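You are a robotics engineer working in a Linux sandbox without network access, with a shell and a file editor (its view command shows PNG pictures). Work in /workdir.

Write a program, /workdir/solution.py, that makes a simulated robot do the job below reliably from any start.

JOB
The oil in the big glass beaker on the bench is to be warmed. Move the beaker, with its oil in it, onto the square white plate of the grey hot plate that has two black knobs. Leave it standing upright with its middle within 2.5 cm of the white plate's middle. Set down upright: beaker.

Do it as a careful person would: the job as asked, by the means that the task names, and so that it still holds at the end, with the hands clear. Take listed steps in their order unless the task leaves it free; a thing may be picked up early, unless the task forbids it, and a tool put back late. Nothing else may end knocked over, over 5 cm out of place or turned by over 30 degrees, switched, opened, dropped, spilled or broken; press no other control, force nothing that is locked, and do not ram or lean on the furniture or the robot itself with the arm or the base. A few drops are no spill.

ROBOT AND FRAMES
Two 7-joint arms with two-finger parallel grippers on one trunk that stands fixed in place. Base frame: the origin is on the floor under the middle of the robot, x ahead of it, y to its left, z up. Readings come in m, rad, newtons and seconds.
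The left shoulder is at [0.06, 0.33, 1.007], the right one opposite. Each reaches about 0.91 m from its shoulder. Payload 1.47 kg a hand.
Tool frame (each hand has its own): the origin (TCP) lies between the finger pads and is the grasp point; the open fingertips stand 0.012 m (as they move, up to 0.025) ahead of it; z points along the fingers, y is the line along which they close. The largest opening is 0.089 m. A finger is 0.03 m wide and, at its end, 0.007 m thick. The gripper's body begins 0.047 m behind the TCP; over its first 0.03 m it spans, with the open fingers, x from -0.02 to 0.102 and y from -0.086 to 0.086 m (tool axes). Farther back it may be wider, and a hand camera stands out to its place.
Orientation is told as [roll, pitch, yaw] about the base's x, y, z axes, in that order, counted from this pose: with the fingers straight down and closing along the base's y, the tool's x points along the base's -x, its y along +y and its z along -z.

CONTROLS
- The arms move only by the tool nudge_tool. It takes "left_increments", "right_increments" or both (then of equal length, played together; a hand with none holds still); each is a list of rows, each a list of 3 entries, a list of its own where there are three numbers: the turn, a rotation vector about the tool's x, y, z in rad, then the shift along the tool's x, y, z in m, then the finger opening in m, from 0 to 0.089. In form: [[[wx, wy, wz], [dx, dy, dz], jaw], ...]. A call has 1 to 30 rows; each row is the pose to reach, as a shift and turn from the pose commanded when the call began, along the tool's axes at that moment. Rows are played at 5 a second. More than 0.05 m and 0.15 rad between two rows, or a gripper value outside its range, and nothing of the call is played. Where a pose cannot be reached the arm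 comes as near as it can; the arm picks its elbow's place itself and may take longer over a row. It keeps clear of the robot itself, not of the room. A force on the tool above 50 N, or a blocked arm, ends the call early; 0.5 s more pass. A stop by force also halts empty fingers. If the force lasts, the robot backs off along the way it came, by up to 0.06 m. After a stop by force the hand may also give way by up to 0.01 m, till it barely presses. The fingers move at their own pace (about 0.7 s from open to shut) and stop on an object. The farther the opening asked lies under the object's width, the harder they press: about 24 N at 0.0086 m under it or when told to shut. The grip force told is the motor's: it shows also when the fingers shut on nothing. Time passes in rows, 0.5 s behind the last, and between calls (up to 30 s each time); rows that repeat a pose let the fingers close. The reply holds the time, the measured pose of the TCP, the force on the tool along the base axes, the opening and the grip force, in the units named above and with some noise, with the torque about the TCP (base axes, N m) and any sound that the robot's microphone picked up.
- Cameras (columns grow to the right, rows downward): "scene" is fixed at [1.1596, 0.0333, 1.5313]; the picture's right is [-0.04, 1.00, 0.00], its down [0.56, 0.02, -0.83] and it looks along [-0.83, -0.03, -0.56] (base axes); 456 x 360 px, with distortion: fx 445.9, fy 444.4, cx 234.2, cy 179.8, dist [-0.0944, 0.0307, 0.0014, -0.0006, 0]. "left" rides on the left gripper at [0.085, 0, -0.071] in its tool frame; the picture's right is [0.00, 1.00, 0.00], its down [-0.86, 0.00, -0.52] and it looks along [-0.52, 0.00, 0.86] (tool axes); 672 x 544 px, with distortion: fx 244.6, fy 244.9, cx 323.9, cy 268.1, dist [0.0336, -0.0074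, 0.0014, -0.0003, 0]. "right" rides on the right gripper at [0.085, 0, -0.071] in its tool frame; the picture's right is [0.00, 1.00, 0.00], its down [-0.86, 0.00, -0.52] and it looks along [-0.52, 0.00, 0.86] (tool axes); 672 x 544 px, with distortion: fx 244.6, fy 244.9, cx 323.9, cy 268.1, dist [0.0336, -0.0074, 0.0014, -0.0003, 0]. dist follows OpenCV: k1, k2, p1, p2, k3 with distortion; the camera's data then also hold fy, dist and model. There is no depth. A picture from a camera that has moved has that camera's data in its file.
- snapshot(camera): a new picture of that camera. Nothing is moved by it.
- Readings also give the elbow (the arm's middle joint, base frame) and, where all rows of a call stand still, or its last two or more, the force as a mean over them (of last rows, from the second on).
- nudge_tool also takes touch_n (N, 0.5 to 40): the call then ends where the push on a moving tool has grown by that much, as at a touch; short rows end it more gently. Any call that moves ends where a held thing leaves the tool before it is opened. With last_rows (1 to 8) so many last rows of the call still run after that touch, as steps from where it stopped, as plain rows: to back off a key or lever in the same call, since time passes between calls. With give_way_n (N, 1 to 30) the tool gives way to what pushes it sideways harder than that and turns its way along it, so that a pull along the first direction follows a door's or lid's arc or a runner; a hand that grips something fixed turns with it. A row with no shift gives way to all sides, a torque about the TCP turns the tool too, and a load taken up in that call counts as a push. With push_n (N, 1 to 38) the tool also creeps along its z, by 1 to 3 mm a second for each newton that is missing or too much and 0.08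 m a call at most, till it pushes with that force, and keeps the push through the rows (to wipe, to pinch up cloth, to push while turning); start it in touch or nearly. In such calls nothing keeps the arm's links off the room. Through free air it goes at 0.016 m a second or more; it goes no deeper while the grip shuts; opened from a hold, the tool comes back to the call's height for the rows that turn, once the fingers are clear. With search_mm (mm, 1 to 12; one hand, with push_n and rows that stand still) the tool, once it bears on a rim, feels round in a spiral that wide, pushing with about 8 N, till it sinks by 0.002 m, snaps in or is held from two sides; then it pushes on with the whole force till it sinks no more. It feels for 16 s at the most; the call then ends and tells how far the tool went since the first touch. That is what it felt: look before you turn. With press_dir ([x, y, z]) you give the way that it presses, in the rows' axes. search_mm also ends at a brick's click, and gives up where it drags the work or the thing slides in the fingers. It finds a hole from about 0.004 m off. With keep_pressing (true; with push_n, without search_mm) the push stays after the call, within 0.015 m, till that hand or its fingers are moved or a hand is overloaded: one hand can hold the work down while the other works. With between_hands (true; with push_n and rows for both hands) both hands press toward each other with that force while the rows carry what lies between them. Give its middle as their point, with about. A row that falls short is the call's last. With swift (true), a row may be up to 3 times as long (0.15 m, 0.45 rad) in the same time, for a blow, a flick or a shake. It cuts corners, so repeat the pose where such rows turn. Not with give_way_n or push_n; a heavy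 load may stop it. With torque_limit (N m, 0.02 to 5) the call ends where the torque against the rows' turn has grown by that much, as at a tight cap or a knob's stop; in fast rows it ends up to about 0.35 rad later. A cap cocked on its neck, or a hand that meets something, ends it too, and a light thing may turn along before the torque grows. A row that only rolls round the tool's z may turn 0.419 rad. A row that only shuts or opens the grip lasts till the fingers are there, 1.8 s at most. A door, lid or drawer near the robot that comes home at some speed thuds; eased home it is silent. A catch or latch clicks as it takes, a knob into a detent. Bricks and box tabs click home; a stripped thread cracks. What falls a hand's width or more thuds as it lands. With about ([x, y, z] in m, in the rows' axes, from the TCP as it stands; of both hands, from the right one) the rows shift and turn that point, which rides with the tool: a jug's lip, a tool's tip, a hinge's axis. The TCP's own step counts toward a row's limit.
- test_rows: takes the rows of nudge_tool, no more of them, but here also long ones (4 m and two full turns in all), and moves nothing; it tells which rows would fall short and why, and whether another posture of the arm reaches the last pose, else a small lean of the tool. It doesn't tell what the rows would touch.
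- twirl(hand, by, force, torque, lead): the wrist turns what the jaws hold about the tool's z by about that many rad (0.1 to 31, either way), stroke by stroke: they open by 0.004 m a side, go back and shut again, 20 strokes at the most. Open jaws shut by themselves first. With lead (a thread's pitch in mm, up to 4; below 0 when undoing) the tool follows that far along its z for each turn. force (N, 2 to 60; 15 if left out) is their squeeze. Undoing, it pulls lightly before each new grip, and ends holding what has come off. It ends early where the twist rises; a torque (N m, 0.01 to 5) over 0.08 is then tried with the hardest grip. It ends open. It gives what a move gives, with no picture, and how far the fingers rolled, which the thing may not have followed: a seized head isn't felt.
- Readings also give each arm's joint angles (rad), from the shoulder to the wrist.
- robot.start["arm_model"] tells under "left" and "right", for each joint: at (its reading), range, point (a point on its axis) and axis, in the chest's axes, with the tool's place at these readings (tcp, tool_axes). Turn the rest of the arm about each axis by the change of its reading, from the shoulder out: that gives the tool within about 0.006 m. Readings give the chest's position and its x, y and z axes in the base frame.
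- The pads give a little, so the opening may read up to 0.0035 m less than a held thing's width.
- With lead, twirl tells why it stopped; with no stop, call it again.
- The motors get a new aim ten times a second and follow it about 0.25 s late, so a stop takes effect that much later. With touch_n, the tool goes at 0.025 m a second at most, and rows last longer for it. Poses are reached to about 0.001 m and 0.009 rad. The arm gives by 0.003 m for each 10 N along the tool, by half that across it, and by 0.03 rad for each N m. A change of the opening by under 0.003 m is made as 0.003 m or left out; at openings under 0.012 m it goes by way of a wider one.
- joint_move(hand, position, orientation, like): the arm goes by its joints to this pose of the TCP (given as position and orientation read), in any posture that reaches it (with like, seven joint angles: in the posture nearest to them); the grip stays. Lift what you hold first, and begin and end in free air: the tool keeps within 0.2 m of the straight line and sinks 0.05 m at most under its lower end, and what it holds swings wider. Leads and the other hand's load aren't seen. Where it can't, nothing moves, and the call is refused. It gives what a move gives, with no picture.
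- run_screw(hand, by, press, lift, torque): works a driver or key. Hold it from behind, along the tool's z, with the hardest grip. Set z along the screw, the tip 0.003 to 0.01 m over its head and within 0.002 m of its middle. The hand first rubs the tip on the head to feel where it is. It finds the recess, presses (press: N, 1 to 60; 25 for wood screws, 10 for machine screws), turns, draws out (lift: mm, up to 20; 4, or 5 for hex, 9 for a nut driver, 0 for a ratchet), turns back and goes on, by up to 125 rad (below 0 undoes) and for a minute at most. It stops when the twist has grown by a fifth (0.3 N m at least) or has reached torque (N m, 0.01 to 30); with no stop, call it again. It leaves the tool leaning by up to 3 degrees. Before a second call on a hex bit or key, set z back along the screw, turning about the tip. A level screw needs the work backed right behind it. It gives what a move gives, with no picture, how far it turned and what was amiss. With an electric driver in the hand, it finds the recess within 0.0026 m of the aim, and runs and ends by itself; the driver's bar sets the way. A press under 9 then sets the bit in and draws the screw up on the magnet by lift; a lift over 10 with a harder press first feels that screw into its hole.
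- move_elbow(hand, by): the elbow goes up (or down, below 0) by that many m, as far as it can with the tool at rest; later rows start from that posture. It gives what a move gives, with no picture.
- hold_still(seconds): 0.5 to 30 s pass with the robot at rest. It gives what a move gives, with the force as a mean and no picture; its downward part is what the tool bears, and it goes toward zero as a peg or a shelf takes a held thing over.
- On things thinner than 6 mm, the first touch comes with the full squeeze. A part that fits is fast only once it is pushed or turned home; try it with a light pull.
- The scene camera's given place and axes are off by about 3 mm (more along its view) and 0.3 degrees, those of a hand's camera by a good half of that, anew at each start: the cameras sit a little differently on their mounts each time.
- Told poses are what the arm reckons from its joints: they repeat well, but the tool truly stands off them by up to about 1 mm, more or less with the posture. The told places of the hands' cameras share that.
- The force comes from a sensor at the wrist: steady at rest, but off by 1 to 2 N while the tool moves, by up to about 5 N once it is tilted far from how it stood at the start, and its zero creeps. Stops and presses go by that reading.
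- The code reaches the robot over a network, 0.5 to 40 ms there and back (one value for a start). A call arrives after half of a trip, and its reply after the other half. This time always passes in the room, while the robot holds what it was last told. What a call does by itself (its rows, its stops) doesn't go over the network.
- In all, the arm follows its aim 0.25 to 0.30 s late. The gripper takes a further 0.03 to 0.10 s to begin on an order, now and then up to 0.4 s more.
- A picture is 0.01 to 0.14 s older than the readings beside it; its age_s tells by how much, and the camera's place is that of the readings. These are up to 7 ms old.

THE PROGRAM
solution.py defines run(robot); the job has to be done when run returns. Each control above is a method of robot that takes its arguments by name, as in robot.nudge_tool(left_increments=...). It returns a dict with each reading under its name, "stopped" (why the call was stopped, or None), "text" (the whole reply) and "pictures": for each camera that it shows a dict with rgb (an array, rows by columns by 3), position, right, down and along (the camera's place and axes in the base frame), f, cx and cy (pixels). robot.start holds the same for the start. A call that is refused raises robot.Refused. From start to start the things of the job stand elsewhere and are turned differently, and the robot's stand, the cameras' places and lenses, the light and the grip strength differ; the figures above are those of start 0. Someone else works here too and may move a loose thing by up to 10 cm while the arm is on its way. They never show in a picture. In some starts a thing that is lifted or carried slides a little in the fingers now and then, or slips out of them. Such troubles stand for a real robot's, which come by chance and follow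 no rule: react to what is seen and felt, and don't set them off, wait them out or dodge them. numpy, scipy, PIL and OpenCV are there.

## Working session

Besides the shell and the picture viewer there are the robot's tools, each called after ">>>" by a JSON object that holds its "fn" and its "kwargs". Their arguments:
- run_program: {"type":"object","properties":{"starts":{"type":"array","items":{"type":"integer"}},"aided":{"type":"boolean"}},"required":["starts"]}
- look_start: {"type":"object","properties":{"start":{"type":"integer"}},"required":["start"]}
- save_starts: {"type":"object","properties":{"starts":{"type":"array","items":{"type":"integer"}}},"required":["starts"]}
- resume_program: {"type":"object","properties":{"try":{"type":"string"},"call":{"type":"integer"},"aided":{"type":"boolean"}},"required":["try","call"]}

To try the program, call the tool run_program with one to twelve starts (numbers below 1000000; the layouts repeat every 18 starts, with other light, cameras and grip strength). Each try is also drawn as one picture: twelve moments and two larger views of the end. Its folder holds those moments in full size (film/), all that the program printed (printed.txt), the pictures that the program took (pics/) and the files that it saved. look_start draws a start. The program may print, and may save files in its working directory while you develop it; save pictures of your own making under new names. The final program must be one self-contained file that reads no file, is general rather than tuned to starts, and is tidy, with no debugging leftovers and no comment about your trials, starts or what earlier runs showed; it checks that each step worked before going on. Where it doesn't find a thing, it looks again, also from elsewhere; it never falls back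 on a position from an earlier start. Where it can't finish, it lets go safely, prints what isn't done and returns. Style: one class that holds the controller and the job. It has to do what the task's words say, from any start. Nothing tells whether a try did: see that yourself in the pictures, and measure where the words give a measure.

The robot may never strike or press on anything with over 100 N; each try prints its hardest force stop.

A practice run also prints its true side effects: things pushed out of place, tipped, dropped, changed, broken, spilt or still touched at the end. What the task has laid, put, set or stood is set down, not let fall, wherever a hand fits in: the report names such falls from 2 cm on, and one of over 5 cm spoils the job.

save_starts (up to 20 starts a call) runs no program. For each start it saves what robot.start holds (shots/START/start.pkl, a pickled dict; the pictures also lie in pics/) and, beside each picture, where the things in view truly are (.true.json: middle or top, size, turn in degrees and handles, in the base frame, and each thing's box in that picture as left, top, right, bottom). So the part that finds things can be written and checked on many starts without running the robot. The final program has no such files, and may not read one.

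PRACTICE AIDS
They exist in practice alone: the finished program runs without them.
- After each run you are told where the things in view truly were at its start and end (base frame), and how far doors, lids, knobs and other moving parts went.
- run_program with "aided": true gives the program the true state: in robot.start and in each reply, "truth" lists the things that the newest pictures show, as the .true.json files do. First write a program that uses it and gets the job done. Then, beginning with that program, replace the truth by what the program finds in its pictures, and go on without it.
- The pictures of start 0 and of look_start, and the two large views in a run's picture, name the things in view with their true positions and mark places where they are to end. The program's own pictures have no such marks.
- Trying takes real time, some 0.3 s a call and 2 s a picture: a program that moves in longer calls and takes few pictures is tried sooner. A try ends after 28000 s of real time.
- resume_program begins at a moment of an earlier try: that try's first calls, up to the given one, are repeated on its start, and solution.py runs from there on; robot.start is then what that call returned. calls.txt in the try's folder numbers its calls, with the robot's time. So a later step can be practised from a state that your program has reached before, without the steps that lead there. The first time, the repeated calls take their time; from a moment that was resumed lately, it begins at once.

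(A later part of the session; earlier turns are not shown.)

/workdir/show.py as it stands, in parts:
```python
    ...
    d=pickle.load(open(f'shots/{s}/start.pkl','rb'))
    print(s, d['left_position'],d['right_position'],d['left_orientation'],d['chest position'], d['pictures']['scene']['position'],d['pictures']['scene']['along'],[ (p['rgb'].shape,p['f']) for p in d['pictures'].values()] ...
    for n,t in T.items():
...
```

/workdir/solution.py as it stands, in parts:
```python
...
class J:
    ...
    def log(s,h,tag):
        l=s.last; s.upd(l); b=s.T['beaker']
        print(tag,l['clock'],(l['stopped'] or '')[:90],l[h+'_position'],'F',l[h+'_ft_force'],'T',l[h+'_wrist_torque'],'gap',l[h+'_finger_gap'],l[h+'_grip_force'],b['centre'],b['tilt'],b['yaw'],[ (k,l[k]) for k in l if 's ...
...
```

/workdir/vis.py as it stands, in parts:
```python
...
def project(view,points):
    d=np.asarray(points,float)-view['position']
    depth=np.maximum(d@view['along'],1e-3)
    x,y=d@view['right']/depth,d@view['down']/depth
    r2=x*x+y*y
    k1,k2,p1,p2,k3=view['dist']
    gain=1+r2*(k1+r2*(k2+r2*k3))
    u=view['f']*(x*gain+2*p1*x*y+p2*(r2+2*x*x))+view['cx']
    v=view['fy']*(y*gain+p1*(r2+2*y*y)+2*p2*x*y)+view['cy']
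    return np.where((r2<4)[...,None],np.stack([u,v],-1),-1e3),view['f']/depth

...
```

```bash
cd /workdir && cat > job.py <<'E'
"""Move the beaker of oil onto the middle of the hot plate's white plate.

The beaker is wider than the jaws, so its wall is pinched at the rim, well above the oil.
It travels low over the bench and is raised only beside the hot plate. Where no single arm
reaches both places, one arm stands it beside the hot plate and the other takes over.

Lengths are in metres, in the base frame. A beaker's place is the middle of its rim; the
plate's pose is the middle of its top and the yaw that points from its knobs to its back.
"""
import cv2
import numpy as np
from scipy.ndimage import maximum_filter
from scipy.optimize import least_squares
from scipy.spatial.transform import Rotation

HANDS = ("left", "right")
UP = np.array([0.0, 0.0, 1.0])
FINGERS_DOWN = np.diag([-1.0, 1.0, -1.0])

# The things of the job.
RIM_RADIUS = 0.0467
WALL_RADIUS = 0.044
BEAKER_HEIGHT = 0.125
PLATE_SIDE = 0.175
PLATE_HEIGHT = 0.10
HOUSING = ((-0.17, -0.10), (0.12, 0.10))  # footprint's corners in the plate's axes
KNOBS = ((-0.157, -0.045, -0.05), (-0.157, 0.045, -0.05))

# Where they are searched for.
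SEARCH_AREA = (0.25, 0.95, -0.55, 0.60)
PLATE_LEVELS = np.arange(0.87, 1.07, 0.015)

# How the beaker is handled.
OPEN, AJAR, SHUT = 0.089, 0.04, 0.0
GRIP_DEPTH = 0.023  # TCP under the rim
CLEAR_OF_RIM = 0.035  # TCP over the rim, with the fingertips out of the beaker
LOOK_HEIGHT = 0.085
CARRY_GAP = 0.022  # beaker's foot over what it passes
MAX_SLIDE = 0.010
TOLERANCE = 0.015
ATTEMPTS = 10


class BeakerJob:
    """The controller and the job. A step that does not work raises RuntimeError."""

    def __init__(self, robot):
        self.robot = robot
        self.readings = robot.start
        self.jaw = dict.fromkeys(HANDS, OPEN)
        self.arms = {hand: self.measure_arm(hand) for hand in HANDS}
        self.plate = None
        self.hand = None  # the hand that is at the beaker
        self.yaw = 0.0
        self.grip_offset = None  # from the rim's middle to the TCP
        self.refuge = None  # where the held beaker can be stood if the carry fails
        self.empty_force = 0.0
        self.weight = 0.0
        self.rim_over_tcp = 0.0
        self.slide = 0.0

    # ---------------------------------------------------------------- the job

    def run(self):
        trouble = "it did not come to stand in the plate's middle"
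        for _ in range(ATTEMPTS):
            try:
                rim, views = self.survey()
                miss = np.linalg.norm(rim[:2] - self.plate[:2])
                if self.on_hot_plate(rim) and miss < TOLERANCE:
                    print(f"Done: the beaker stands {miss * 1000:.0f} mm from the plate's middle.")
                    return
                self.transfer(rim, *self.plan(rim, views))
            except LookupError as missing:
                trouble = str(missing)
                break
            except (RuntimeError, self.robot.Refused) as setback:
                trouble = str(setback)
                print(f"Setback: {trouble}")
                self.recover()
        print(f"Not done: the beaker is not known to stand on the white plate ({trouble}).")

    def transfer(self, rim, hand, yaw, grip_offset, spot, onto_plate):
        """Take the beaker to the spot beside the hot plate and, if asked, on to the plate."""
        self.pick_up(hand, rim, yaw, grip_offset)
        if not self.on_hot_plate(rim):
            self.carry_low(spot)
        if onto_plate:
            self.carry_onto_plate()
        self.set_down()
        self.release()

    def pick_up(self, hand, rim, yaw, grip_offset):
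        self.move(hand, self.pull_in(hand, rim + grip_offset + (LOOK_HEIGHT + GRIP_DEPTH) * UP),
                  yaw, jaw=AJAR)
        rim = self.confirm_rim(hand, rim, within=0.02, support=0.4)
        self.hand, self.yaw, self.grip_offset = hand, yaw, grip_offset
        self.move(hand, rim + grip_offset + (CLEAR_OF_RIM + GRIP_DEPTH) * UP, yaw, speed=0.06)
        self.confirm_rim(hand, rim, within=0.006, support=0.3)
        self.move(hand, rim + grip_offset, yaw, speed=0.02, touch_n=4)
        self.confirm_rim(hand, rim, within=0.008, support=0.2)

        self.empty_force = self.vertical_force()
        self.refuge, self.slide = rim, 0.0
        self.set_jaw(SHUT)
        if not self.wall_in_fingers():
            raise RuntimeError("the fingers did not close on the beaker's wall")
        self.move(hand, rim + grip_offset + CARRY_GAP * UP, yaw, speed=0.025)
        self.weight = self.empty_force - self.vertical_force()
        if self.weight < 2.0 or not self.wall_in_fingers():
            raise RuntimeError("the beaker did not come up with the hand")
        self.rim_over_tcp = self.held_rim_height()
        if self.rim_over_tcp is None or self.rim_over_tcp < GRIP_DEPTH - MAX_SLIDE - 0.005:
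            raise RuntimeError("the beaker does not hang properly in the fingers")

    def carry_low(self, spot):
        start = self.refuge
        way = np.append(spot[:2] - start[:2], 0.0)
        legs = int(np.ceil(np.linalg.norm(way) / 0.15)) if np.linalg.norm(way) > 0.008 else 0
        for leg in range(1, legs + 1):
            self.refuge = start + way * leg / legs
            self.carry(self.refuge + CARRY_GAP * UP)
            if self.slide > MAX_SLIDE:
                raise RuntimeError("the beaker has slid in the fingers")

    def carry_onto_plate(self):
        planned = self.plate.copy()
        self.track_plate()
        if np.linalg.norm(self.plate[:2] - planned[:2]) > 0.015:
            raise RuntimeError("the hot plate has been moved")
        if not self.on_hot_plate(self.refuge):
            self.carry(np.append(self.refuge[:2], self.goal()[2] + CARRY_GAP))
            if self.slide > MAX_SLIDE:
                raise RuntimeError("the beaker has slid in the fingers")
        for _ in range(3):
            self.carry(self.goal() + CARRY_GAP * UP, destination=self.goal())
            self.track_plate()
            if np.linalg.norm(self.plate[:2] - self.refuge[:2]) < 0.005:
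                return

    def carry(self, rim, destination=None):
        """Move the held beaker's rim there, then feel and look whether it is still held well."""
        self.move(self.hand, rim + self.grip_offset + self.slide * UP, self.yaw, speed=0.07)
        if destination is not None:
            self.refuge = destination
        if not self.wall_in_fingers() or self.load() < 0.5 * self.weight:
            raise RuntimeError("the hand no longer bears the beaker")
        height = self.held_rim_height()
        if height is not None:
            self.slide = max(0.0, self.rim_over_tcp - height)

    def set_down(self):
        """Lower the beaker until what is under it bears its weight."""
        lowest = np.append(self.position(self.hand)[:2], self.refuge[2] - GRIP_DEPTH - 0.012)
        if self.load() > 0.6 * self.weight:
            near = lowest + (0.012 + self.slide + CARRY_GAP) * UP
            if self.position(self.hand)[2] > near[2] + 0.015:
                self.glide(self.hand, near, self.yaw, speed=0.04)
            self.glide(self.hand, lowest, self.yaw, speed=0.01, touch_n=3)
        for _ in range(40):
            if self.load() < 0.3 * self.weight:
                return
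            if self.position(self.hand)[2] < lowest[2] + 0.001:
                break
            self.glide(self.hand, self.position(self.hand) - 0.001 * UP, self.yaw)
        raise RuntimeError("nothing took the beaker's weight")

    def release(self):
        """Open the fingers and draw them straight up out of the beaker."""
        hand = self.hand
        self.set_jaw(AJAR)
        if self.readings[f"{hand}_finger_gap"] < AJAR - 0.01:
            raise RuntimeError("the fingers did not open")
        here = self.position(hand)
        rim_z = here[2] if self.refuge is None else self.refuge[2]
        self.refuge = None
        self.glide(hand, np.append(here[:2], max(rim_z + CLEAR_OF_RIM, here[2])), self.yaw,
                   speed=0.04)
        self.hand = None

    def recover(self):
        """Stand the beaker down if it is still held, and get the hand clear of it."""
        if self.hand is None:
            return
        try:
            if self.refuge is None:
                self.glide(self.hand, self.position(self.hand) + 0.06 * UP, self.yaw, speed=0.04)
                self.hand = None
                return
            if self.wall_in_fingers() and self.load() > 2.0:
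                self.weight = self.load()
                over_refuge = np.append((self.refuge + self.grip_offset)[:2],
                                        self.position(self.hand)[2])
                self.glide(self.hand, over_refuge, self.yaw, speed=0.02, touch_n=6)
                self.set_down()
            self.release()
        except (RuntimeError, self.robot.Refused) as setback:
            print(f"Setback while letting go: {setback}")

    # ---------------------------------------------------------------- planning

    def goal(self):
        return self.plate[:3] + BEAKER_HEIGHT * UP

    def on_hot_plate(self, rim):
        return abs(rim[2] - self.goal()[2]) < 0.02

    def from_plate_axes(self, points):
        return self.plate[:3] + Rotation.from_euler("z", self.plate[3]).apply(points)

    def housing_distance(self, points):
        """Level distance of points from the hot plate's housing."""
        local = Rotation.from_euler("z", -self.plate[3]).apply(points - self.plate[:3])[..., :2]
        return np.linalg.norm(local - np.clip(local, *HOUSING), axis=-1)

    def plan(self, rim, views):
        """Choose the hand, its grip and the spot beside the hot plate; park the other hand."""
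        options = []
        over_plate = self.goal() + CLEAR_OF_RIM * UP
        for spot, spot_cost in self.spots(rim, views):
            raised = np.append(spot[:2], self.goal()[2] + CARRY_GAP - GRIP_DEPTH)
            for hand, other in (HANDS, HANDS[::-1]):
                cost, *grip = self.best_grip(hand, rim, [raised, over_plate])
                options.append((spot_cost + cost, hand, *grip, spot, [raised, over_plate]))
                if np.linalg.norm(spot - rim) > 0.03:
                    over_spot = [spot + CLEAR_OF_RIM * UP]
                    cost, *grip = self.best_grip(hand, rim, over_spot)
                    cost += 0.3 + self.best_grip(other, spot, [raised, over_plate])[0]
                    options.append((spot_cost + cost, hand, *grip, spot, over_spot))
        options.sort(key=lambda option: option[0])
        for cost, hand, yaw, offset, spot, stations in options[:12]:
            if not np.isfinite(cost):
                break
            self.park(HANDS[hand == "left"])
            route = [rim + CLEAR_OF_RIM * UP, rim - GRIP_DEPTH * UP, *stations]
            if self.in_reach(hand, [point + offset for point in route], yaw):
                return hand, yaw, offset - GRIP_DEPTH * UP, spot, len(stations) == 2
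        raise RuntimeError("no grip on the beaker is in reach")

    def spots(self, rim, views):
        """Places for the beaker beside the hot plate that a low carry gets to, with their cost."""
        if self.on_hot_plate(rim):
            return [(rim, 0.0)]
        gap = self.housing_distance(rim)
        found = [(rim, 0.0)] if gap > RIM_RADIUS + 0.025 else []
        for back in np.arange(-0.10, 0.03, 0.02):
            for side in (-0.22, -0.19, 0.19, 0.22):
                spot = np.append(self.from_plate_axes([back, side, 0.0])[:2], rim[2])
                closest = self.housing_distance(np.linspace(rim, spot, 30)).min()
                if closest > min(gap - 0.002, RIM_RADIUS + 0.025):
                    found.append((spot, self.clutter(views, spot - BEAKER_HEIGHT * UP)))
        return [(spot, clutter + np.linalg.norm((spot - self.goal())[:2])
                 + 0.3 * np.linalg.norm(spot - rim)) for spot, clutter in found]

    def best_grip(self, hand, rim, stations):
        """Cost, hand yaw and place on the wall that leave the arm the most reach to spare."""
        yaws = np.tile(np.linspace(0.0, 1.9, 20), 2) * (1 if hand == "left" else -1)
        outward = np.stack([-np.sin(yaws), np.cos(yaws), 0 * yaws], -1)
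        outward[20:] *= -1
        points = np.array([rim + CLEAR_OF_RIM * UP, *stations]) + WALL_RADIUS * outward[:, None]
        spare = self.spare_reach(hand, points)
        cost = 600 * np.sum(np.maximum(0.04 - spare, 0) ** 2, 1) + 0.02 * np.abs(np.abs(yaws) - 0.9)
        cost[spare.min(1) < -0.005] = np.inf
        if not self.on_hot_plate(rim):
            cost[self.housing_distance(rim + (WALL_RADIUS + 0.03) * outward) < 0.03] = np.inf
        best = cost.argmin()
        return cost[best], yaws[best], WALL_RADIUS * outward[best]

    def measure_arm(self, hand):
        """Shoulder, stretched length up to the wrist, and the TCP's drop and offset from it."""
        model = self.robot.start["arm_model"][hand]
        shoulder, elbow, wrist = (np.array(model["point"][joint]) for joint in (1, 3, 5))
        tool = np.array(model["tcp"]) - wrist
        drop = abs(tool @ model["axis"][6])
        return (shoulder + self.robot.start["chest position"],
                np.linalg.norm(elbow - shoulder) + np.linalg.norm(wrist - elbow),
                drop, np.sqrt(tool @ tool - drop ** 2))

    def spare_reach(self, hand, points):
        """How much farther out than these points the TCP gets with the fingers down."""
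        shoulder, length, drop, offset = self.arms[hand]
        away = points - shoulder
        level = np.sqrt(np.maximum(length ** 2 - (away[..., 2] + drop) ** 2, 0))
        return level + offset - np.linalg.norm(away[..., :2], axis=-1)

    def pull_in(self, hand, point):
        """The point, drawn toward the shoulder if it lies at the end of the arm's reach."""
        inward = (self.arms[hand][0] - point) * [1, 1, 0]
        lack = max(0.0, 0.02 - self.spare_reach(hand, point))
        return point + lack * inward / np.linalg.norm(inward)

    def in_reach(self, hand, route, yaw):
        rows = [[*(part.tolist() for part in self.step_to(hand, point, yaw)), self.jaw[hand]]
                for point in route]
        return "every row is in reach" in self.robot.test_rows(**{f"{hand}_increments": rows})["text"]

    # ---------------------------------------------------------------- moving and feeling

    def position(self, hand):
        return np.array(self.readings[f"{hand}_position"])

    def step_to(self, hand, position, yaw):
        """Turn and shift, in the tool's axes, to that position with the fingers down."""
        axes = Rotation.from_euler("xyz", self.readings[f"{hand}_orientation"]).as_matrix()
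        axes = axes @ FINGERS_DOWN
        wanted = Rotation.from_euler("z", yaw).as_matrix() @ FINGERS_DOWN
        return (Rotation.from_matrix(axes.T @ wanted).as_rotvec(),
                axes.T @ (position - self.position(hand)))

    def glide(self, hand, position, yaw, speed=0.14, jaw=None, **guard):
        """Go in a straight line with a soft start and stop; tell why it was stopped, if so."""
        if jaw is not None:
            self.jaw[hand] = jaw
        while True:
            turn, shift = self.step_to(hand, position, yaw)
            count = max(2, int(np.ceil(max(5 * np.linalg.norm(shift) / speed,
                                           np.linalg.norm(turn) / 0.085))))
            calls = int(np.ceil(count / 30))
            count = int(np.ceil(count / calls))
            parts = (1 - np.cos(np.pi * np.arange(1, count + 1) / count)) / (2 * calls)
            rows = [[(turn * part).tolist(), (shift * part).tolist(), self.jaw[hand]]
                    for part in parts]
            before = self.position(hand)
            self.readings = self.robot.nudge_tool(**{f"{hand}_increments": rows}, **guard)
            stuck = np.linalg.norm(self.position(hand) - before) < 0.002
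            if calls == 1 or stuck or self.readings["stopped"]:
                return self.readings["stopped"]

    def move(self, hand, position, yaw, **how):
        """Glide there and make sure of the arrival."""
        stopped = self.glide(hand, position, yaw, **how)
        if stopped:
            raise RuntimeError(stopped)
        if np.linalg.norm(self.position(hand) - position) > 0.006:
            raise RuntimeError(f"the {hand} hand fell short of its aim")

    def withdraw(self, hand, position):
        """Take an empty hand up and over to a place high above the bench, and open it there."""
        here = self.position(hand)
        if np.linalg.norm(here - position) < 0.01:
            return
        if self.plate is not None and here[2] < self.goal()[2] + CLEAR_OF_RIM - 0.01:
            above = self.pull_in(hand, np.append(here[:2], self.goal()[2] + CLEAR_OF_RIM))
            self.glide(hand, above, self.readings[f"{hand}_orientation"][2], speed=0.08)
        self.glide(hand, position, 0.0, jaw=self.jaw[hand])
        if self.jaw[hand] != OPEN:
            self.glide(hand, position, 0.0, jaw=OPEN)

    def park(self, hand):
        self.withdraw(hand, self.arms[hand][0] + [0.30, 0.0, 0.21])

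    def set_jaw(self, opening):
        self.jaw[self.hand] = opening
        rows = [[[0, 0, 0], [0, 0, 0], opening]] * 4
        self.readings = self.robot.nudge_tool(**{f"{self.hand}_increments": rows})

    def wall_in_fingers(self):
        return 0.0015 < self.readings[f"{self.hand}_finger_gap"] < 0.014

    def vertical_force(self):
        self.readings = self.robot.hold_still(seconds=0.5)
        return self.readings[f"{self.hand}_ft_force"][2]

    def load(self):
        return self.empty_force - self.vertical_force()

    # ---------------------------------------------------------------- finding things

    def survey(self):
        """With the hands clear, find the plate and the beaker, from other places if need be."""
        if self.hand is not None:
            self.recover()
        if self.hand is not None:
            raise LookupError("the hand could not be freed from the beaker")
        if self.plate is None:
            self.plate = self.find_plate([self.view(picture) for picture
                                          in self.robot.start["pictures"].values()])
        self.face_plate()
        missing = "hot plate"
        for vantage in (None, (0.45, 0.17, 1.25), (0.50, 0.36, 1.22), (0.30, 0.20, 1.30)):
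            if vantage is not None:
                self.withdraw("left", np.array(vantage))
                self.withdraw("right", np.array(vantage) * [1, -1, 1])
            views = self.look("scene", *HANDS)
            plate = self.find_plate(views, near=self.plate)
            if plate is None:
                plate = self.find_plate(views)
            if plate is None:
                continue
            self.plate, missing = plate, "upright beaker"
            rim = self.find_beaker(views)
            if rim is not None:
                return rim, views
        raise LookupError(f"no {missing} could be seen")

    def face_plate(self):
        """Put the nearer hand's camera in front of the plate and park the other hand."""
        if self.plate is None:
            return
        near = HANDS[int(self.plate[1] < 0)]
        self.park(HANDS[near == "left"])
        self.withdraw(near, self.pull_in(near, self.plate[:3] + [-0.14, 0.0, 0.22]))

    def track_plate(self):
        """Update the plate's pose while the beaker is held."""
        for _ in range(2):
            plate = self.find_plate(self.look("scene", *HANDS), near=self.plate)
            if plate is not None:
                self.plate = np.array([*plate[:2], *self.plate[2:3], plate[3]])
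                return
        raise RuntimeError("the hot plate is out of sight")

    def find_plate(self, views, near=None):
        """The pose of a light square of the plate's size with two black knobs before it."""
        area, levels = SEARCH_AREA, PLATE_LEVELS
        if near is not None:
            area, levels = np.repeat(near[:2], 2) + [-0.13, 0.13, -0.13, 0.13], near[2:3]
        yaws = np.radians(np.arange(-40, 50, 10))
        outlines = [self.plate_outline(np.array([0, 0, 0, yaw]), 5) for yaw in yaws]
        guesses = []
        for z in levels:
            cells, votes = self.vote(views, area, z, outlines, self.plate_contrast, 0.005, 0.012)
            turn, i, j = np.unravel_index(votes.argmax(), votes.shape)
            guesses.append((votes.max(), np.append(cells[i, j], yaws[turn])))
        guesses.sort(key=lambda guess: -guess[0])
        pose, support = max((self.fit(views, guess, self.plate_outline, self.plate_contrast, 3)
                             for _, guess in guesses[:4]), key=lambda fit: fit[1].sum())
        if support.max() < 0.5 or support.sum() < 0.9:
            return None
        turns = pose[3] + np.arange(-1, 3) * np.pi / 2
        if near is not None:
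            return np.append(pose[:3], turns[np.cos(turns - near[3]).argmax()])
        knobs = [self.knobs_seen(views, pose[:3], yaw) for yaw in turns]
        return np.append(pose[:3], turns[np.argmax(knobs)]) if max(knobs) > 0.3 else None

    def knobs_seen(self, views, top, yaw):
        """How clearly two dark spots with a lighter gap show where the knobs belong."""
        places = top + Rotation.from_euler("z", yaw).apply(np.linspace(*KNOBS, 3))
        total = 0.0
        for view in views:
            one, gap, other = self.sample(view, "light", places[None])[0]
            total += np.fmax(gap - np.maximum(one, other), 0)
        return total

    def find_beaker(self, views):
        """The place of a level glass rim with amber oil under it, on the bench or the plate."""
        on_plate = np.repeat(self.plate[:2], 2) + [-0.13, 0.13, -0.13, 0.13]
        best, best_score = None, 0.0
        for area, z in ((SEARCH_AREA, self.goal()[2] - PLATE_HEIGHT), (on_plate, self.goal()[2])):
            for guess, votes in self.rim_guesses(views, area, z, 6):
                oil = np.clip([self.oil_seen(view, guess) / 0.2 for view in views], 0, 1)
                if oil.sum() < 1.2 or votes < 0.5:
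                    continue
                rim, support = self.fit(views, guess, self.rim_outline, self.rim_contrast, 6)
                score = votes + 0.3 * oil.sum()
                if score > best_score and support.max() > 0.3 and abs(rim[2] - z) < 0.015:
                    best, best_score = rim, score
        return best

    def rim_guesses(self, views, area, z, count):
        outline = self.rim_outline(np.zeros(3), 40)
        cells, (votes,) = self.vote(views, area, z, [outline], self.rim_contrast, 0.002, 0.006)
        for _ in range(count):
            peak = np.unravel_index(votes.argmax(), votes.shape)
            yield cells[peak], votes[peak]
            votes[np.linalg.norm(cells - cells[peak], axis=-1) < 0.02] = 0

    def oil_seen(self, view, rim):
        """How much more amber the beaker's lower part is than what lies around it."""
        middle = rim - (BEAKER_HEIGHT - 0.025) * UP
        ring = self.rim_outline(rim, 24)[1]
        inside, around = self.sample(view, "amber", middle + np.stack([0.02 * ring, 0.09 * ring]))
        if np.isnan(inside).any() or np.isnan(around).all():
            return 0.0
        return np.median(inside) - np.nanpercentile(around, 35)

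    def clutter(self, views, foot):
        """The share of the bench round that point that is not plain bare top."""
        ring = self.rim_outline(foot, 36)[1]
        points = foot + np.linspace(0.01, 0.06, 8)[:, None, None] * ring
        shares = []
        for view in views:
            tint = self.sample(view, "amber", points)
            bare = (self.sample(view, "detail", points) < 0.05) & (np.abs(tint) < 0.45)
            shares.append(1 - bare.mean())
        return np.median(shares)

    def confirm_rim(self, hand, rim, within, support):
        """The rim's place in that hand's camera, which has to be near the expected one."""
        views = self.look(hand)
        area = np.repeat(rim[:2], 2) + [-within, within, -within, within]
        guesses = [rim, next(self.rim_guesses(views, area, rim[2], 1))[0]]
        seen, share = max((self.fit(views, guess, self.rim_outline, self.rim_contrast, 6)
                           for guess in guesses), key=lambda fit: fit[1][0])
        if share[0] < support or np.abs(seen - rim).max() > within:
            raise RuntimeError("the beaker is not where it was seen")
        return seen

    def held_rim_height(self):
        """How far the held beaker's rim stands over the TCP, or None if it does not show."""
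        views = self.look(self.hand)
        tcp = self.position(self.hand)
        rim, share = max((self.fit(views, tcp - self.grip_offset - slide * UP,
                                   self.rim_outline, self.rim_contrast, 6)
                          for slide in (0.0, 0.007, 0.014, 0.021)), key=lambda fit: fit[1][0])
        return rim[2] - tcp[2] if share[0] > 0.2 else None

    # ---------------------------------------------------------------- outlines in pictures

    def look(self, *cameras):
        return [self.view(self.robot.snapshot(camera=camera)["pictures"][camera])
                for camera in cameras]

    @staticmethod
    def view(picture):
        """A picture with its log brightness, fine detail and amber tint."""
        rgb = cv2.GaussianBlur(np.asarray(picture["rgb"], np.float32), (0, 0), 0.6) + 20
        light = np.log(rgb.mean(2))
        soft = cv2.GaussianBlur(rgb, (0, 0), 1.2)
        return dict(picture, light=light,
                    detail=np.abs(np.log(soft.mean(2)) - cv2.GaussianBlur(light, (0, 0), 3)),
                    amber=np.log(soft[..., :2].mean(2) / soft[..., 2]))

    @staticmethod
    def project(view, points):
        """Pixels of the points, and the pixels per metre at each."""
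        rays = points - view["position"]
        depth = np.maximum(rays @ view["along"], 1e-3)
        x, y = rays @ view["right"] / depth, rays @ view["down"] / depth
        r2 = x * x + y * y
        k1, k2, p1, p2, k3 = view["dist"]
        gain = 1 + r2 * (k1 + r2 * (k2 + r2 * k3))
        u = view["f"] * (x * gain + 2 * p1 * x * y + p2 * (r2 + 2 * x * x)) + view["cx"]
        v = view["fy"] * (y * gain + p1 * (r2 + 2 * y * y) + 2 * p2 * x * y) + view["cy"]
        return np.where((r2 < 4)[..., None], np.stack([u, v], -1), -1e3), view["f"] / depth

    @staticmethod
    def read(image, pixels):
        """The image's values at a 2-d array of pixels; NaN outside the picture."""
        return cv2.remap(image, pixels.astype(np.float32), None, cv2.INTER_LINEAR,
                         borderValue=np.nan)

    def sample(self, view, layer, points):
        return self.read(view[layer], self.project(view, points)[0])

    @staticmethod
    def rim_outline(pose, count=72):
        """Points on the rim and the outward direction at each."""
        angles = np.arange(count) * 2 * np.pi / count
        outward = np.stack([np.cos(angles), np.sin(angles), 0 * angles], -1)
        return pose[:3] + RIM_RADIUS * outward, outward

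    @staticmethod
    def plate_outline(pose, count=16):
        """Points on the plate's four edges and the outward direction at each."""
        angles = np.repeat(pose[3] + np.arange(4) * np.pi / 2, count)
        outward = np.stack([np.cos(angles), np.sin(angles), 0 * angles], -1)
        along = np.tile(np.linspace(-0.43, 0.43, count), 4)[:, None] * np.cross(UP, outward)
        return pose[:3] + PLATE_SIDE * (outward / 2 + along), outward

    @staticmethod
    def rim_contrast(inner, on, outer):
        """The rim is a light line, which looks a little darker only before something white."""
        darker = np.where(on > np.log(170), np.minimum(inner, outer) - on, -1)
        return np.maximum(on - np.maximum(inner, outer), darker) / 0.08

    @staticmethod
    def plate_contrast(inner, on, outer):
        """The plate's edge is a step from white to grey; a step to black is a finger's."""
        return np.where(inner - outer < 1.1, (inner - outer) / 0.25, 0)

    def vote(self, views, area, z, outlines, contrast, step, flank):
        """For each outline and each cell of a level grid, the share of it that the views show."""
        pad = int((np.abs([points for points, _ in outlines]).max() + flank) / step) + 2
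        x, y = np.meshgrid(np.arange(area[0] - pad * step, area[1] + pad * step, step),
                           np.arange(area[2] - pad * step, area[3] + pad * step, step),
                           indexing="ij")
        cells = np.stack([x, y, np.full_like(x, z)], -1)
        rows, columns = x.shape[0] - 2 * pad, x.shape[1] - 2 * pad
        slack = 1 + 2 * int(0.004 / step) if len(views) > 1 else 1  # the cameras disagree a little
        votes = np.zeros((len(outlines), rows, columns), np.float32)
        for view in views:
            flat = self.sample(view, "light", cells)
            for total, (points, outward) in zip(votes, outlines):
                across = points[:, None] + np.array([[-flank], [0], [flank]]) * outward[:, None]
                share = np.zeros_like(total)
                for shifts in np.rint(across / step).astype(int) + pad:
                    seen = contrast(*(flat[i:i + rows, j:j + columns] for i, j, _ in shifts))
                    share += np.fmin(np.fmax(seen, 0), 1) / len(points)
                total += 0.8 * maximum_filter(share, slack) + 0.2 * share
        return cells[pad:pad + rows, pad:pad + columns], votes

    def match(self, view, points, outward, contrast, flank, span):
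        """Search across an outline for its best contrast: pixels, unit steps and strengths."""
        pixels, scale = self.project(view, points)
        tangent = self.project(view, points + 0.001 * np.cross(UP, outward))[0] - pixels
        normal = tangent[:, ::-1] * [1, -1] / (np.linalg.norm(tangent, axis=1)[:, None] + 1e-9)
        outside = self.project(view, points + 0.001 * outward)[0] - pixels
        normal *= np.sign(np.sum(normal * outside, 1))[:, None]
        size = np.maximum(0.5, 0.0006 * scale)[:, None]
        offsets = np.arange(-span - flank - 1, span + flank + 2)[:, None]
        profile = self.read(view["light"], pixels[:, None] + offsets * (size * normal)[:, None])
        profile = (profile[:, :-2] + profile[:, 1:-1] + profile[:, 2:]) / 3
        seen = np.nan_to_num(contrast(*(profile[:, start:start + 2 * span + 1]
                                        for start in (0, flank, 2 * flank))))
        steps = np.arange(-span, span + 1)
        best = steps[np.argmax(seen * (1 - 0.3 * (steps / span) ** 2), 1)]
        strength = np.where(seen.max(1) > 0.3, np.minimum(seen.max(1), 1), 0)
        return pixels + best[:, None] * size * normal, normal / size, strength

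    def fit(self, views, pose, outline, contrast, flank):
        """Refine an outline's pose; also give the share of it that each view then shows."""
        for span in (14, 8, 4):
            matches = [self.match(view, *outline(pose), contrast, flank, span) for view in views]

            def misfit(trial):
                points = outline(trial)[0]
                return np.concatenate([
                    strength * np.sum((self.project(view, points)[0] - pixels) * across, 1)
                    for view, (pixels, across, strength) in zip(views, matches)])

            pose = least_squares(misfit, pose, loss="cauchy", f_scale=1.5, x_scale=0.001,
                                 max_nfev=20).x
        return pose, np.array([self.match(view, *outline(pose), contrast, flank, 1)[2].mean()
                               for view in views])


def run(robot):
    BeakerJob(robot).run()
E
cat > t1.py <<'E'
import sys,time; from common import *; import job; from job import *
np.set_printoptions(precision=2,suppress=True,linewidth=200)
class Fake:
    def __init__(s,d): s.start=d
rows=[]
for s in range(int(sys.argv[1]),int(sys.argv[2])):
    d,T=load(s); j=BeakerJob(Fake(d)); V=[j.view(d['pictures'][c]) for c in ('scene','left','right')]
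    t=time.time(); j.plate=j.find_plate(V); t1=time.time()
    if j.plate is None: print(s,'NO PLATE'); continue
    r=j.find_beaker(V); t2=time.time()
    b=np.array(T['beaker']['centre']);b[2]=0.985
    if r is None: print(s,'NO BEAKER'); continue
    G=[(g,v,np.clip([j.oil_seen(w,g)/0.2 for w in V],0,1).sum()) for g,v in j.rim_guesses(V,SEARCH_AREA,j.goal()[2]-0.1,6)]
    good=max([(v,o) for g,v,o in G if np.linalg.norm(g-b)<0.015] or [(0,0)]); bad=max([(v+.3*o,v,o) for g,v,o in G if np.linalg.norm(g-b)>=0.015])
    kn=[j.knobs_seen(V,j.plate[:3],j.plate[3]+k*np.pi/2) for k in range(4)]
    sup=j.fit(V,j.plate,j.plate_outline,j.plate_contrast,3)[1]; sb=j.fit(V,r,j.rim_outline,j.rim_contrast,6)[1]
    rows.append([*((j.plate[:3]-T['plate']['top'])*1000),np.degrees(j.plate[3]),sup.max(),sup.sum(),kn[0],max(kn[1:]),*((r-b)*1000),*good,sb.max(),bad[1],bad[2],good[0]+.3*good[1]-bad[0],t1-t,t2-t1])
R=np.array(rows); names='px py pz yaw psupmax psupsum knob knob2 bx by bz votes oil bsup badvotes badoil margin tP tB'.split()
for n,c in zip(names,R.T): print(n,'min %.2f mean %.2f max %.2f'%(c.min(),c.mean(),c.max()))
E
python3 t1.py 0 58
```

```text
px min -10.07 mean -1.89 max 4.31
py min -5.56 mean -0.54 max 8.78
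pz min -8.53 mean -0.88 max 5.61
yaw min -0.88 mean -0.12 max 0.28
psupmax min 0.88 mean 0.99 max 1.00
psupsum min 2.06 mean 2.52 max 2.83
knob min 0.82 mean 1.86 max 2.87
knob2 min 0.00 mean 0.05 max 0.62
bx min -7.83 mean -0.99 max 5.17
by min -4.82 mean -0.66 max 10.68
bz min -8.99 mean 0.06 max 5.53
votes min 1.02 mean 1.97 max 2.87
oil min 2.17 mean 2.94 max 3.00
bsup min 0.52 mean 0.85 max 1.00
badvotes min 0.50 mean 0.62 max 0.78
badoil min 0.02 mean 2.62 max 3.00
margin min 0.33 mean 1.45 max 2.79
tP min 0.78 mean 0.86 max 0.99
tB min 0.19 mean 0.25 max 0.35
```

```bash
cd /workdir && python3 - <<'E'
s=open('job.py').read()
def rep(a,b):
    global s
    assert s.count(a)==1,(s.count(a),a)
    s=s.replace(a,b)
a=s.index('    def run(self):'); b=s.index('    def transfer(')
s=s[:a]+'''    def run(self):
        trouble = "it is not in the plate's middle"
        for attempts_left in range(ATTEMPTS, -1, -1):
            try:
                rim, views = self.survey()
                if rim is None:
                    trouble = f"no {'hot plate' if self.plate is None else 'upright beaker'} is seen"
                    break
                miss = np.linalg.norm(rim[:2] - self.plate[:2])
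                if self.on_hot_plate(rim) and miss < TOLERANCE:
                    print(f"Done: the beaker stands {miss * 1000:.0f} mm from the plate's middle.")
                    return
                if attempts_left:
                    self.transfer(rim, *self.plan(rim, views))
            except (RuntimeError, self.robot.Refused) as setback:
                trouble = str(setback)
                print(f"Setback: {trouble}")
                self.recover()
        print(f"Not done: the beaker has not been stood on the white plate ({trouble}).")

'''+s[b:]
a=s.index('    def release(self):'); b=s.index('    # ---------------------------------------------------------------- planning')
s=s[:a]+'''    def release(self):
        """Open the fingers and draw them straight up out of the beaker."""
        self.set_jaw(AJAR)
        if self.readings[f"{self.hand}_finger_gap"] < AJAR - 0.01:
            raise RuntimeError("the fingers did not open")
        here = self.position(self.hand)
        rise = np.clip(self.goal()[2] - here[2], -CLEAR_OF_RIM, GRIP_DEPTH) + CLEAR_OF_RIM
        self.glide(self.hand, here + rise * UP, self.yaw, speed=0.04)
        self.hand = None

    def recover(self):
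        """Stand the beaker down if it is still held, and get the hand clear of it."""
        if self.hand is None:
            return
        try:
            if self.wall_in_fingers() and self.load() > 2.0:
                self.weight = self.load()
                over_refuge = np.append((self.refuge + self.grip_offset)[:2],
                                        self.position(self.hand)[2])
                self.glide(self.hand, over_refuge, self.yaw, speed=0.02, touch_n=6)
                self.set_down()
            self.release()
        except (RuntimeError, self.robot.Refused) as setback:
            print(f"Setback while letting go: {setback}")

'''+s[b:]
a=s.index('    def survey(self):'); b=s.index('    def face_plate(')
s=s[:a]+'''    def survey(self):
        """With the hands clear, find the plate and the beaker, from other places if need be."""
        if self.hand is not None:
            raise RuntimeError("the hand is still at the beaker")
        if self.plate is None:
            self.plate = self.find_plate([self.view(camera, picture) for camera, picture
                                          in self.robot.start["pictures"].items()])
        self.face_plate()
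        for vantage in (None, *VANTAGES):
            if vantage is not None:
                self.withdraw("left", np.array(vantage))
                self.withdraw("right", np.array(vantage) * [1, -1, 1])
            views = self.look("scene", *HANDS)
            plate = None if self.plate is None else self.find_plate(views, near=self.plate)
            if plate is None:
                plate = self.find_plate(views)
            if plate is not None:
                self.plate = plate
                rim = self.find_beaker(views)
                if rim is not None:
                    return rim, views
        return None, views

'''+s[b:]
rep('''PLATE_LEVELS = np.arange(0.87, 1.07, 0.015)
''','''PLATE_LEVELS = np.arange(0.87, 1.07, 0.015)
VANTAGES = ((0.45, 0.20, 1.25), (0.50, 0.36, 1.22), (0.30, 0.20, 1.30))  # left hand; right mirrored
''')
rep("self.plate = np.array([*plate[:2], *self.plate[2:3], plate[3]])","self.plate = plate")
rep('self.view(self.robot.snapshot(','self.view(camera, self.robot.snapshot(')
rep('''    def view(picture):
        """A picture with its log brightness, fine detail and amber tint."""''','''    def view(camera, picture):
        """A picture with its log brightness, fine detail, amber tint and weight in a fit."""''')
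rep("return dict(picture, light=light,",'return dict(picture, light=light, weight=1.0 if camera in HANDS else 0.3,')
rep('''                    strength * np.sum((self.project(view, points)[0] - pixels) * across, 1)
''','''                    view["weight"] * strength
                    * np.sum((self.project(view, points)[0] - pixels) * across, 1)
''')
rep('''        self.rim_over_tcp = self.held_rim_height()
        if self.rim_over_tcp is None or self.rim_over_tcp < GRIP_DEPTH - MAX_SLIDE - 0.005:
            raise RuntimeError("the beaker does not hang properly in the fingers")
''','''        height = self.held_rim_height()
        self.rim_over_tcp = GRIP_DEPTH if height is None else height
        if self.rim_over_tcp < GRIP_DEPTH - MAX_SLIDE - 0.003:
            raise RuntimeError("the beaker has slid in the fingers")
''')
open('job.py','w').write(s)
E
cat > devwrap.py <<'E'


# ---- development logging only
_log=open('log.txt','w')
def _w(*a): print(*a,file=_log,flush=True)
def _r(x):
    if isinstance(x,(np.ndarray,float,np.floating)): return np.round(x,4).tolist()
    if isinstance(x,tuple): return tuple(_r(y) for y in x if not isinstance(y,list))
    return x
def _wrap(name):
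    f=getattr(BeakerJob,name)
    def g(self,*a,**k):
        try: out=f(self,*a,**k)
        except Exception as e:
            _w(name,'RAISED',e); raise
        R=self.readings
        if name in('glide','set_jaw','vertical_force'):
            h=a[0] if name=='glide' else self.hand
            _w(' ',name,R['clock'],h,R[h+'_position'],R[h+'_orientation'],'F',R[h+'_ft_force'],'T',R[h+'_wrist_torque'],'gap',R[h+'_finger_gap'],R[h+'_grip_force'],(R['stopped'] or '')[:70],[(x,R[x]) for x in R if 'sound' in x or 'heard' in x] or '')
        elif name=='fit': _w('    fit',a[2].__name__,_r(out))
        else: _w(name,_r(out))
        return out
    setattr(BeakerJob,name,g)
for _n in 'glide set_jaw vertical_force fit find_plate find_beaker plan confirm_rim held_rim_height in_reach'.split(): _wrap(_n)
E
sed -i "s/j.view(d\['pictures'\]\[c\])/j.view(c,d['pictures'][c])/" t1.py; python3 t1.py 0 58 | tr '\n' ';'; cat job.py devwrap.py > solution.py
cat > summ.py <<'E'
import sys,glob,re
for d in sorted(glob.glob(f'/workdir/runs/{sys.argv[1]}_*')):
    print(d.split('/')[-1], open(d+'/printed.txt').read().strip().replace('\n',' | ')[:400])
E
```

```text
px min -12.69 mean -2.64 max 2.77;py min -4.79 mean -0.37 max 6.68;pz min -7.04 mean -0.65 max 7.83;yaw min -0.98 mean -0.22 max 0.18;psupmax min 0.85 mean 0.99 max 1.00;psupsum min 1.97 mean 2.47 max 2.83;knob min 0.95 mean 1.94 max 3.22;knob2 min 0.00 mean 0.05 max 0.38;bx min -6.43 mean -0.70 max 4.92;by min -4.32 mean -0.61 max 10.16;bz min -9.23 mean -0.46 max 4.76;votes min 1.05 mean 1.96 max 2.83;oil min 2.22 mean 2.94 max 3.00;bsup min 0.47 mean 0.83 max 1.00;badvotes min 0.49 mean 0.62 max 0.83;badoil min 0.11 mean 2.66 max 3.00;margin min 0.39 mean 1.42 max 2.77;tP min 0.78 mean 0.85 max 0.94;tB min 0.20 mean 0.25 max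 0.32;
```

>>> {"fn": "run_program", "kwargs": {"starts": [1,2,4,12]}}

```text
start 1: the program ran to its end; ended at 54 s after 57 calls; force stops 0; side effects: none; picture: runs/006_start1/film.png
truly, at the start (base frame, m): beaker middle [0.482, 0.212, 0.923], turned 15.0 degrees; plate top [0.56, -0.2, 0.96], turned -90.0 degrees; stirrer plate heat dial middle [0.403, -0.155, 0.91], turned to 270.0 degrees (shut 270.0, open 0.0); stirrer plate stir dial middle [0.403, -0.245, 0.91], turned to 0.0 degrees (shut 0.0, open 180.0); stirrer plate middle [0.544, -0.2, 0.91], turned -90.0 degrees
truly, at the end (base frame, m): beaker middle [0.558, -0.199, 1.023], turned 18.0 degrees; plate top [0.56, -0.2, 0.96], turned -90.0 degrees; stirrer plate heat dial middle [0.403, -0.155, 0.91], turned to 270.0 degrees (shut 270.0, open 0.0); stirrer plate stir dial middle [0.403, -0.245, 0.91], turned to 0.0 degrees (shut 0.0, open 180.0); stirrer plate middle [0.544, -0.2, 0.91], turned -90.0 degrees; spacer middle [0.69, -0.13, 0.866], turned 23.0 degrees; oil seal middle [0.71, -0.27, 0.865], turned -102.0 degrees; lock nut middle [0.67, -0.39, 0.864], turned -42.0 degrees
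truly, parts that move: stirrer plate heat dial turns from 270 (shut) to 0 (open) degrees: 270 at the start, 270 to 270 on the way, 270 at the end; stirrer plate stir dial turns from 0 (shut) to 180 (open) degrees: 0 at the start, 0 to 0 on the way, 0 at the end
Done: the beaker stands 2 mm from the plate's middle.

start 2: the program ran to its end; ended at 87 s after 79 calls; force stops 0; side effects: none; picture: runs/006_start2/film.png
truly, at the start (base frame, m): beaker middle [0.658, 0.16, 0.923], turned 21.0 degrees; plate top [0.66, -0.1, 0.96], turned -90.0 degrees; stirrer plate stir dial middle [0.503, -0.145, 0.91], turned to 0.0 degrees (shut 0.0, open 180.0); stirrer plate heat dial middle [0.503, -0.055, 0.91], turned to 270.0 degrees (shut 270.0, open 0.0); stirrer plate middle [0.644, -0.1, 0.91], turned -90.0 degrees
truly, at the end (base frame, m): beaker middle [0.658, -0.1, 1.023], turned 20.0 degrees; plate top [0.66, -0.1, 0.96], turned -90.0 degrees; stirrer plate stir dial middle [0.503, -0.145, 0.91], turned to 0.0 degrees (shut 0.0, open 180.0); stirrer plate heat dial middle [0.503, -0.055, 0.91], turned to 270.0 degrees (shut 270.0, open 0.0); stirrer plate middle [0.644, -0.1, 0.91], turned -90.0 degrees; spacer middle [0.79, -0.03, 0.866], turned 23.0 degrees; oil seal middle [0.81, -0.17, 0.865], turned -102.0 degrees; lock nut middle [0.77, -0.29, 0.864], turned -42.0 degrees
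truly, parts that move: stirrer plate stir dial turns from 0 (shut) to 180 (open) degrees: 0 at the start, 0 to 0 on the way, 0 at the end; stirrer plate heat dial turns from 270 (shut) to 0 (open) degrees: 270 at the start, 270 to 270 on the way, 270 at the end
Done: the beaker stands 3 mm from the plate's middle.

start 4: the program ran to its end; ended at 214 s after 202 calls; force stops 0; side effects: none; picture: runs/006_start4/film.png
truly, at the start (base frame, m): beaker middle [0.556, 0.253, 0.923], turned -5.0 degrees; plate top [0.56, -0.15, 0.96], turned -90.0 degrees; stirrer plate heat dial middle [0.403, -0.105, 0.91], turned to 270.0 degrees (shut 270.0, open 0.0); stirrer plate stir dial middle [0.403, -0.195, 0.91], turned to 0.0 degrees (shut 0.0, open 180.0); stirrer plate middle [0.544, -0.15, 0.91], turned -90.0 degrees
truly, at the end (base frame, m): beaker middle [0.557, -0.155, 1.023], turned -16.0 degrees; plate top [0.56, -0.15, 0.96], turned -90.0 degrees; stirrer plate stir dial middle [0.403, -0.195, 0.91], turned to 0.0 degrees (shut 0.0, open 180.0); stirrer plate heat dial middle [0.403, -0.105, 0.91], turned to 270.0 degrees (shut 270.0, open 0.0); stirrer plate middle [0.544, -0.15, 0.91], turned -90.0 degrees; spacer middle [0.69, -0.08, 0.866], turned 23.0 degrees; oil seal middle [0.71, -0.22, 0.865], turned -102.0 degrees; lock nut middle [0.67, -0.34, 0.864], turned -42.0 degrees
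truly, parts that move: stirrer plate heat dial turns from 270 (shut) to 0 (open) degrees: 270 at the start, 270 to 270 on the way, 270 at the end; stirrer plate stir dial turns from 0 (shut) to 180 (open) degrees: 0 at the start, 0 to 0 on the way, 0 at the end
Setback: the hot plate is out of sight
Setback: the hot plate is out of sight
Setback: the beaker did not come up with the hand
Setback: the hot plate is out of sight
Done: the beaker stands 8 mm from the plate's middle.

start 12: the program ran to its end; ended at 83 s after 71 calls; force stops 0; side effects: none; picture: runs/006_start12/film.png
truly, at the start (base frame, m): beaker middle [0.603, 0.134, 0.923], turned -179.0 degrees; plate top [0.61, -0.15, 0.96], turned -90.0 degrees; stirrer plate stir dial middle [0.453, -0.195, 0.91], turned to 0.0 degrees (shut 0.0, open 180.0); stirrer plate heat dial middle [0.453, -0.105, 0.91], turned to 270.0 degrees (shut 270.0, open 0.0); stirrer plate middle [0.595, -0.15, 0.91], turned -90.0 degrees
truly, at the end (base frame, m): beaker middle [0.613, -0.152, 1.023], turned -175.0 degrees; plate top [0.61, -0.15, 0.96], turned -90.0 degrees; stirrer plate heat dial middle [0.453, -0.105, 0.91], turned to 270.0 degrees (shut 270.0, open 0.0); stirrer plate stir dial middle [0.453, -0.195, 0.91], turned to 0.0 degrees (shut 0.0, open 180.0); stirrer plate middle [0.595, -0.15, 0.91], turned -90.0 degrees; spacer middle [0.74, -0.08, 0.866], turned 23.0 degrees; oil seal middle [0.76, -0.22, 0.865], turned -102.0 degrees; lock nut middle [0.72, -0.34, 0.864], turned -42.0 degrees
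truly, parts that move: stirrer plate stir dial turns from 0 (shut) to 180 (open) degrees: 0 at the start, 0 to 0 on the way, 0 at the end; stirrer plate heat dial turns from 270 (shut) to 0 (open) degrees: 270 at the start, 270 to 270 on the way, 270 at the end
Done: the beaker stands 5 mm from the plate's middle.
```

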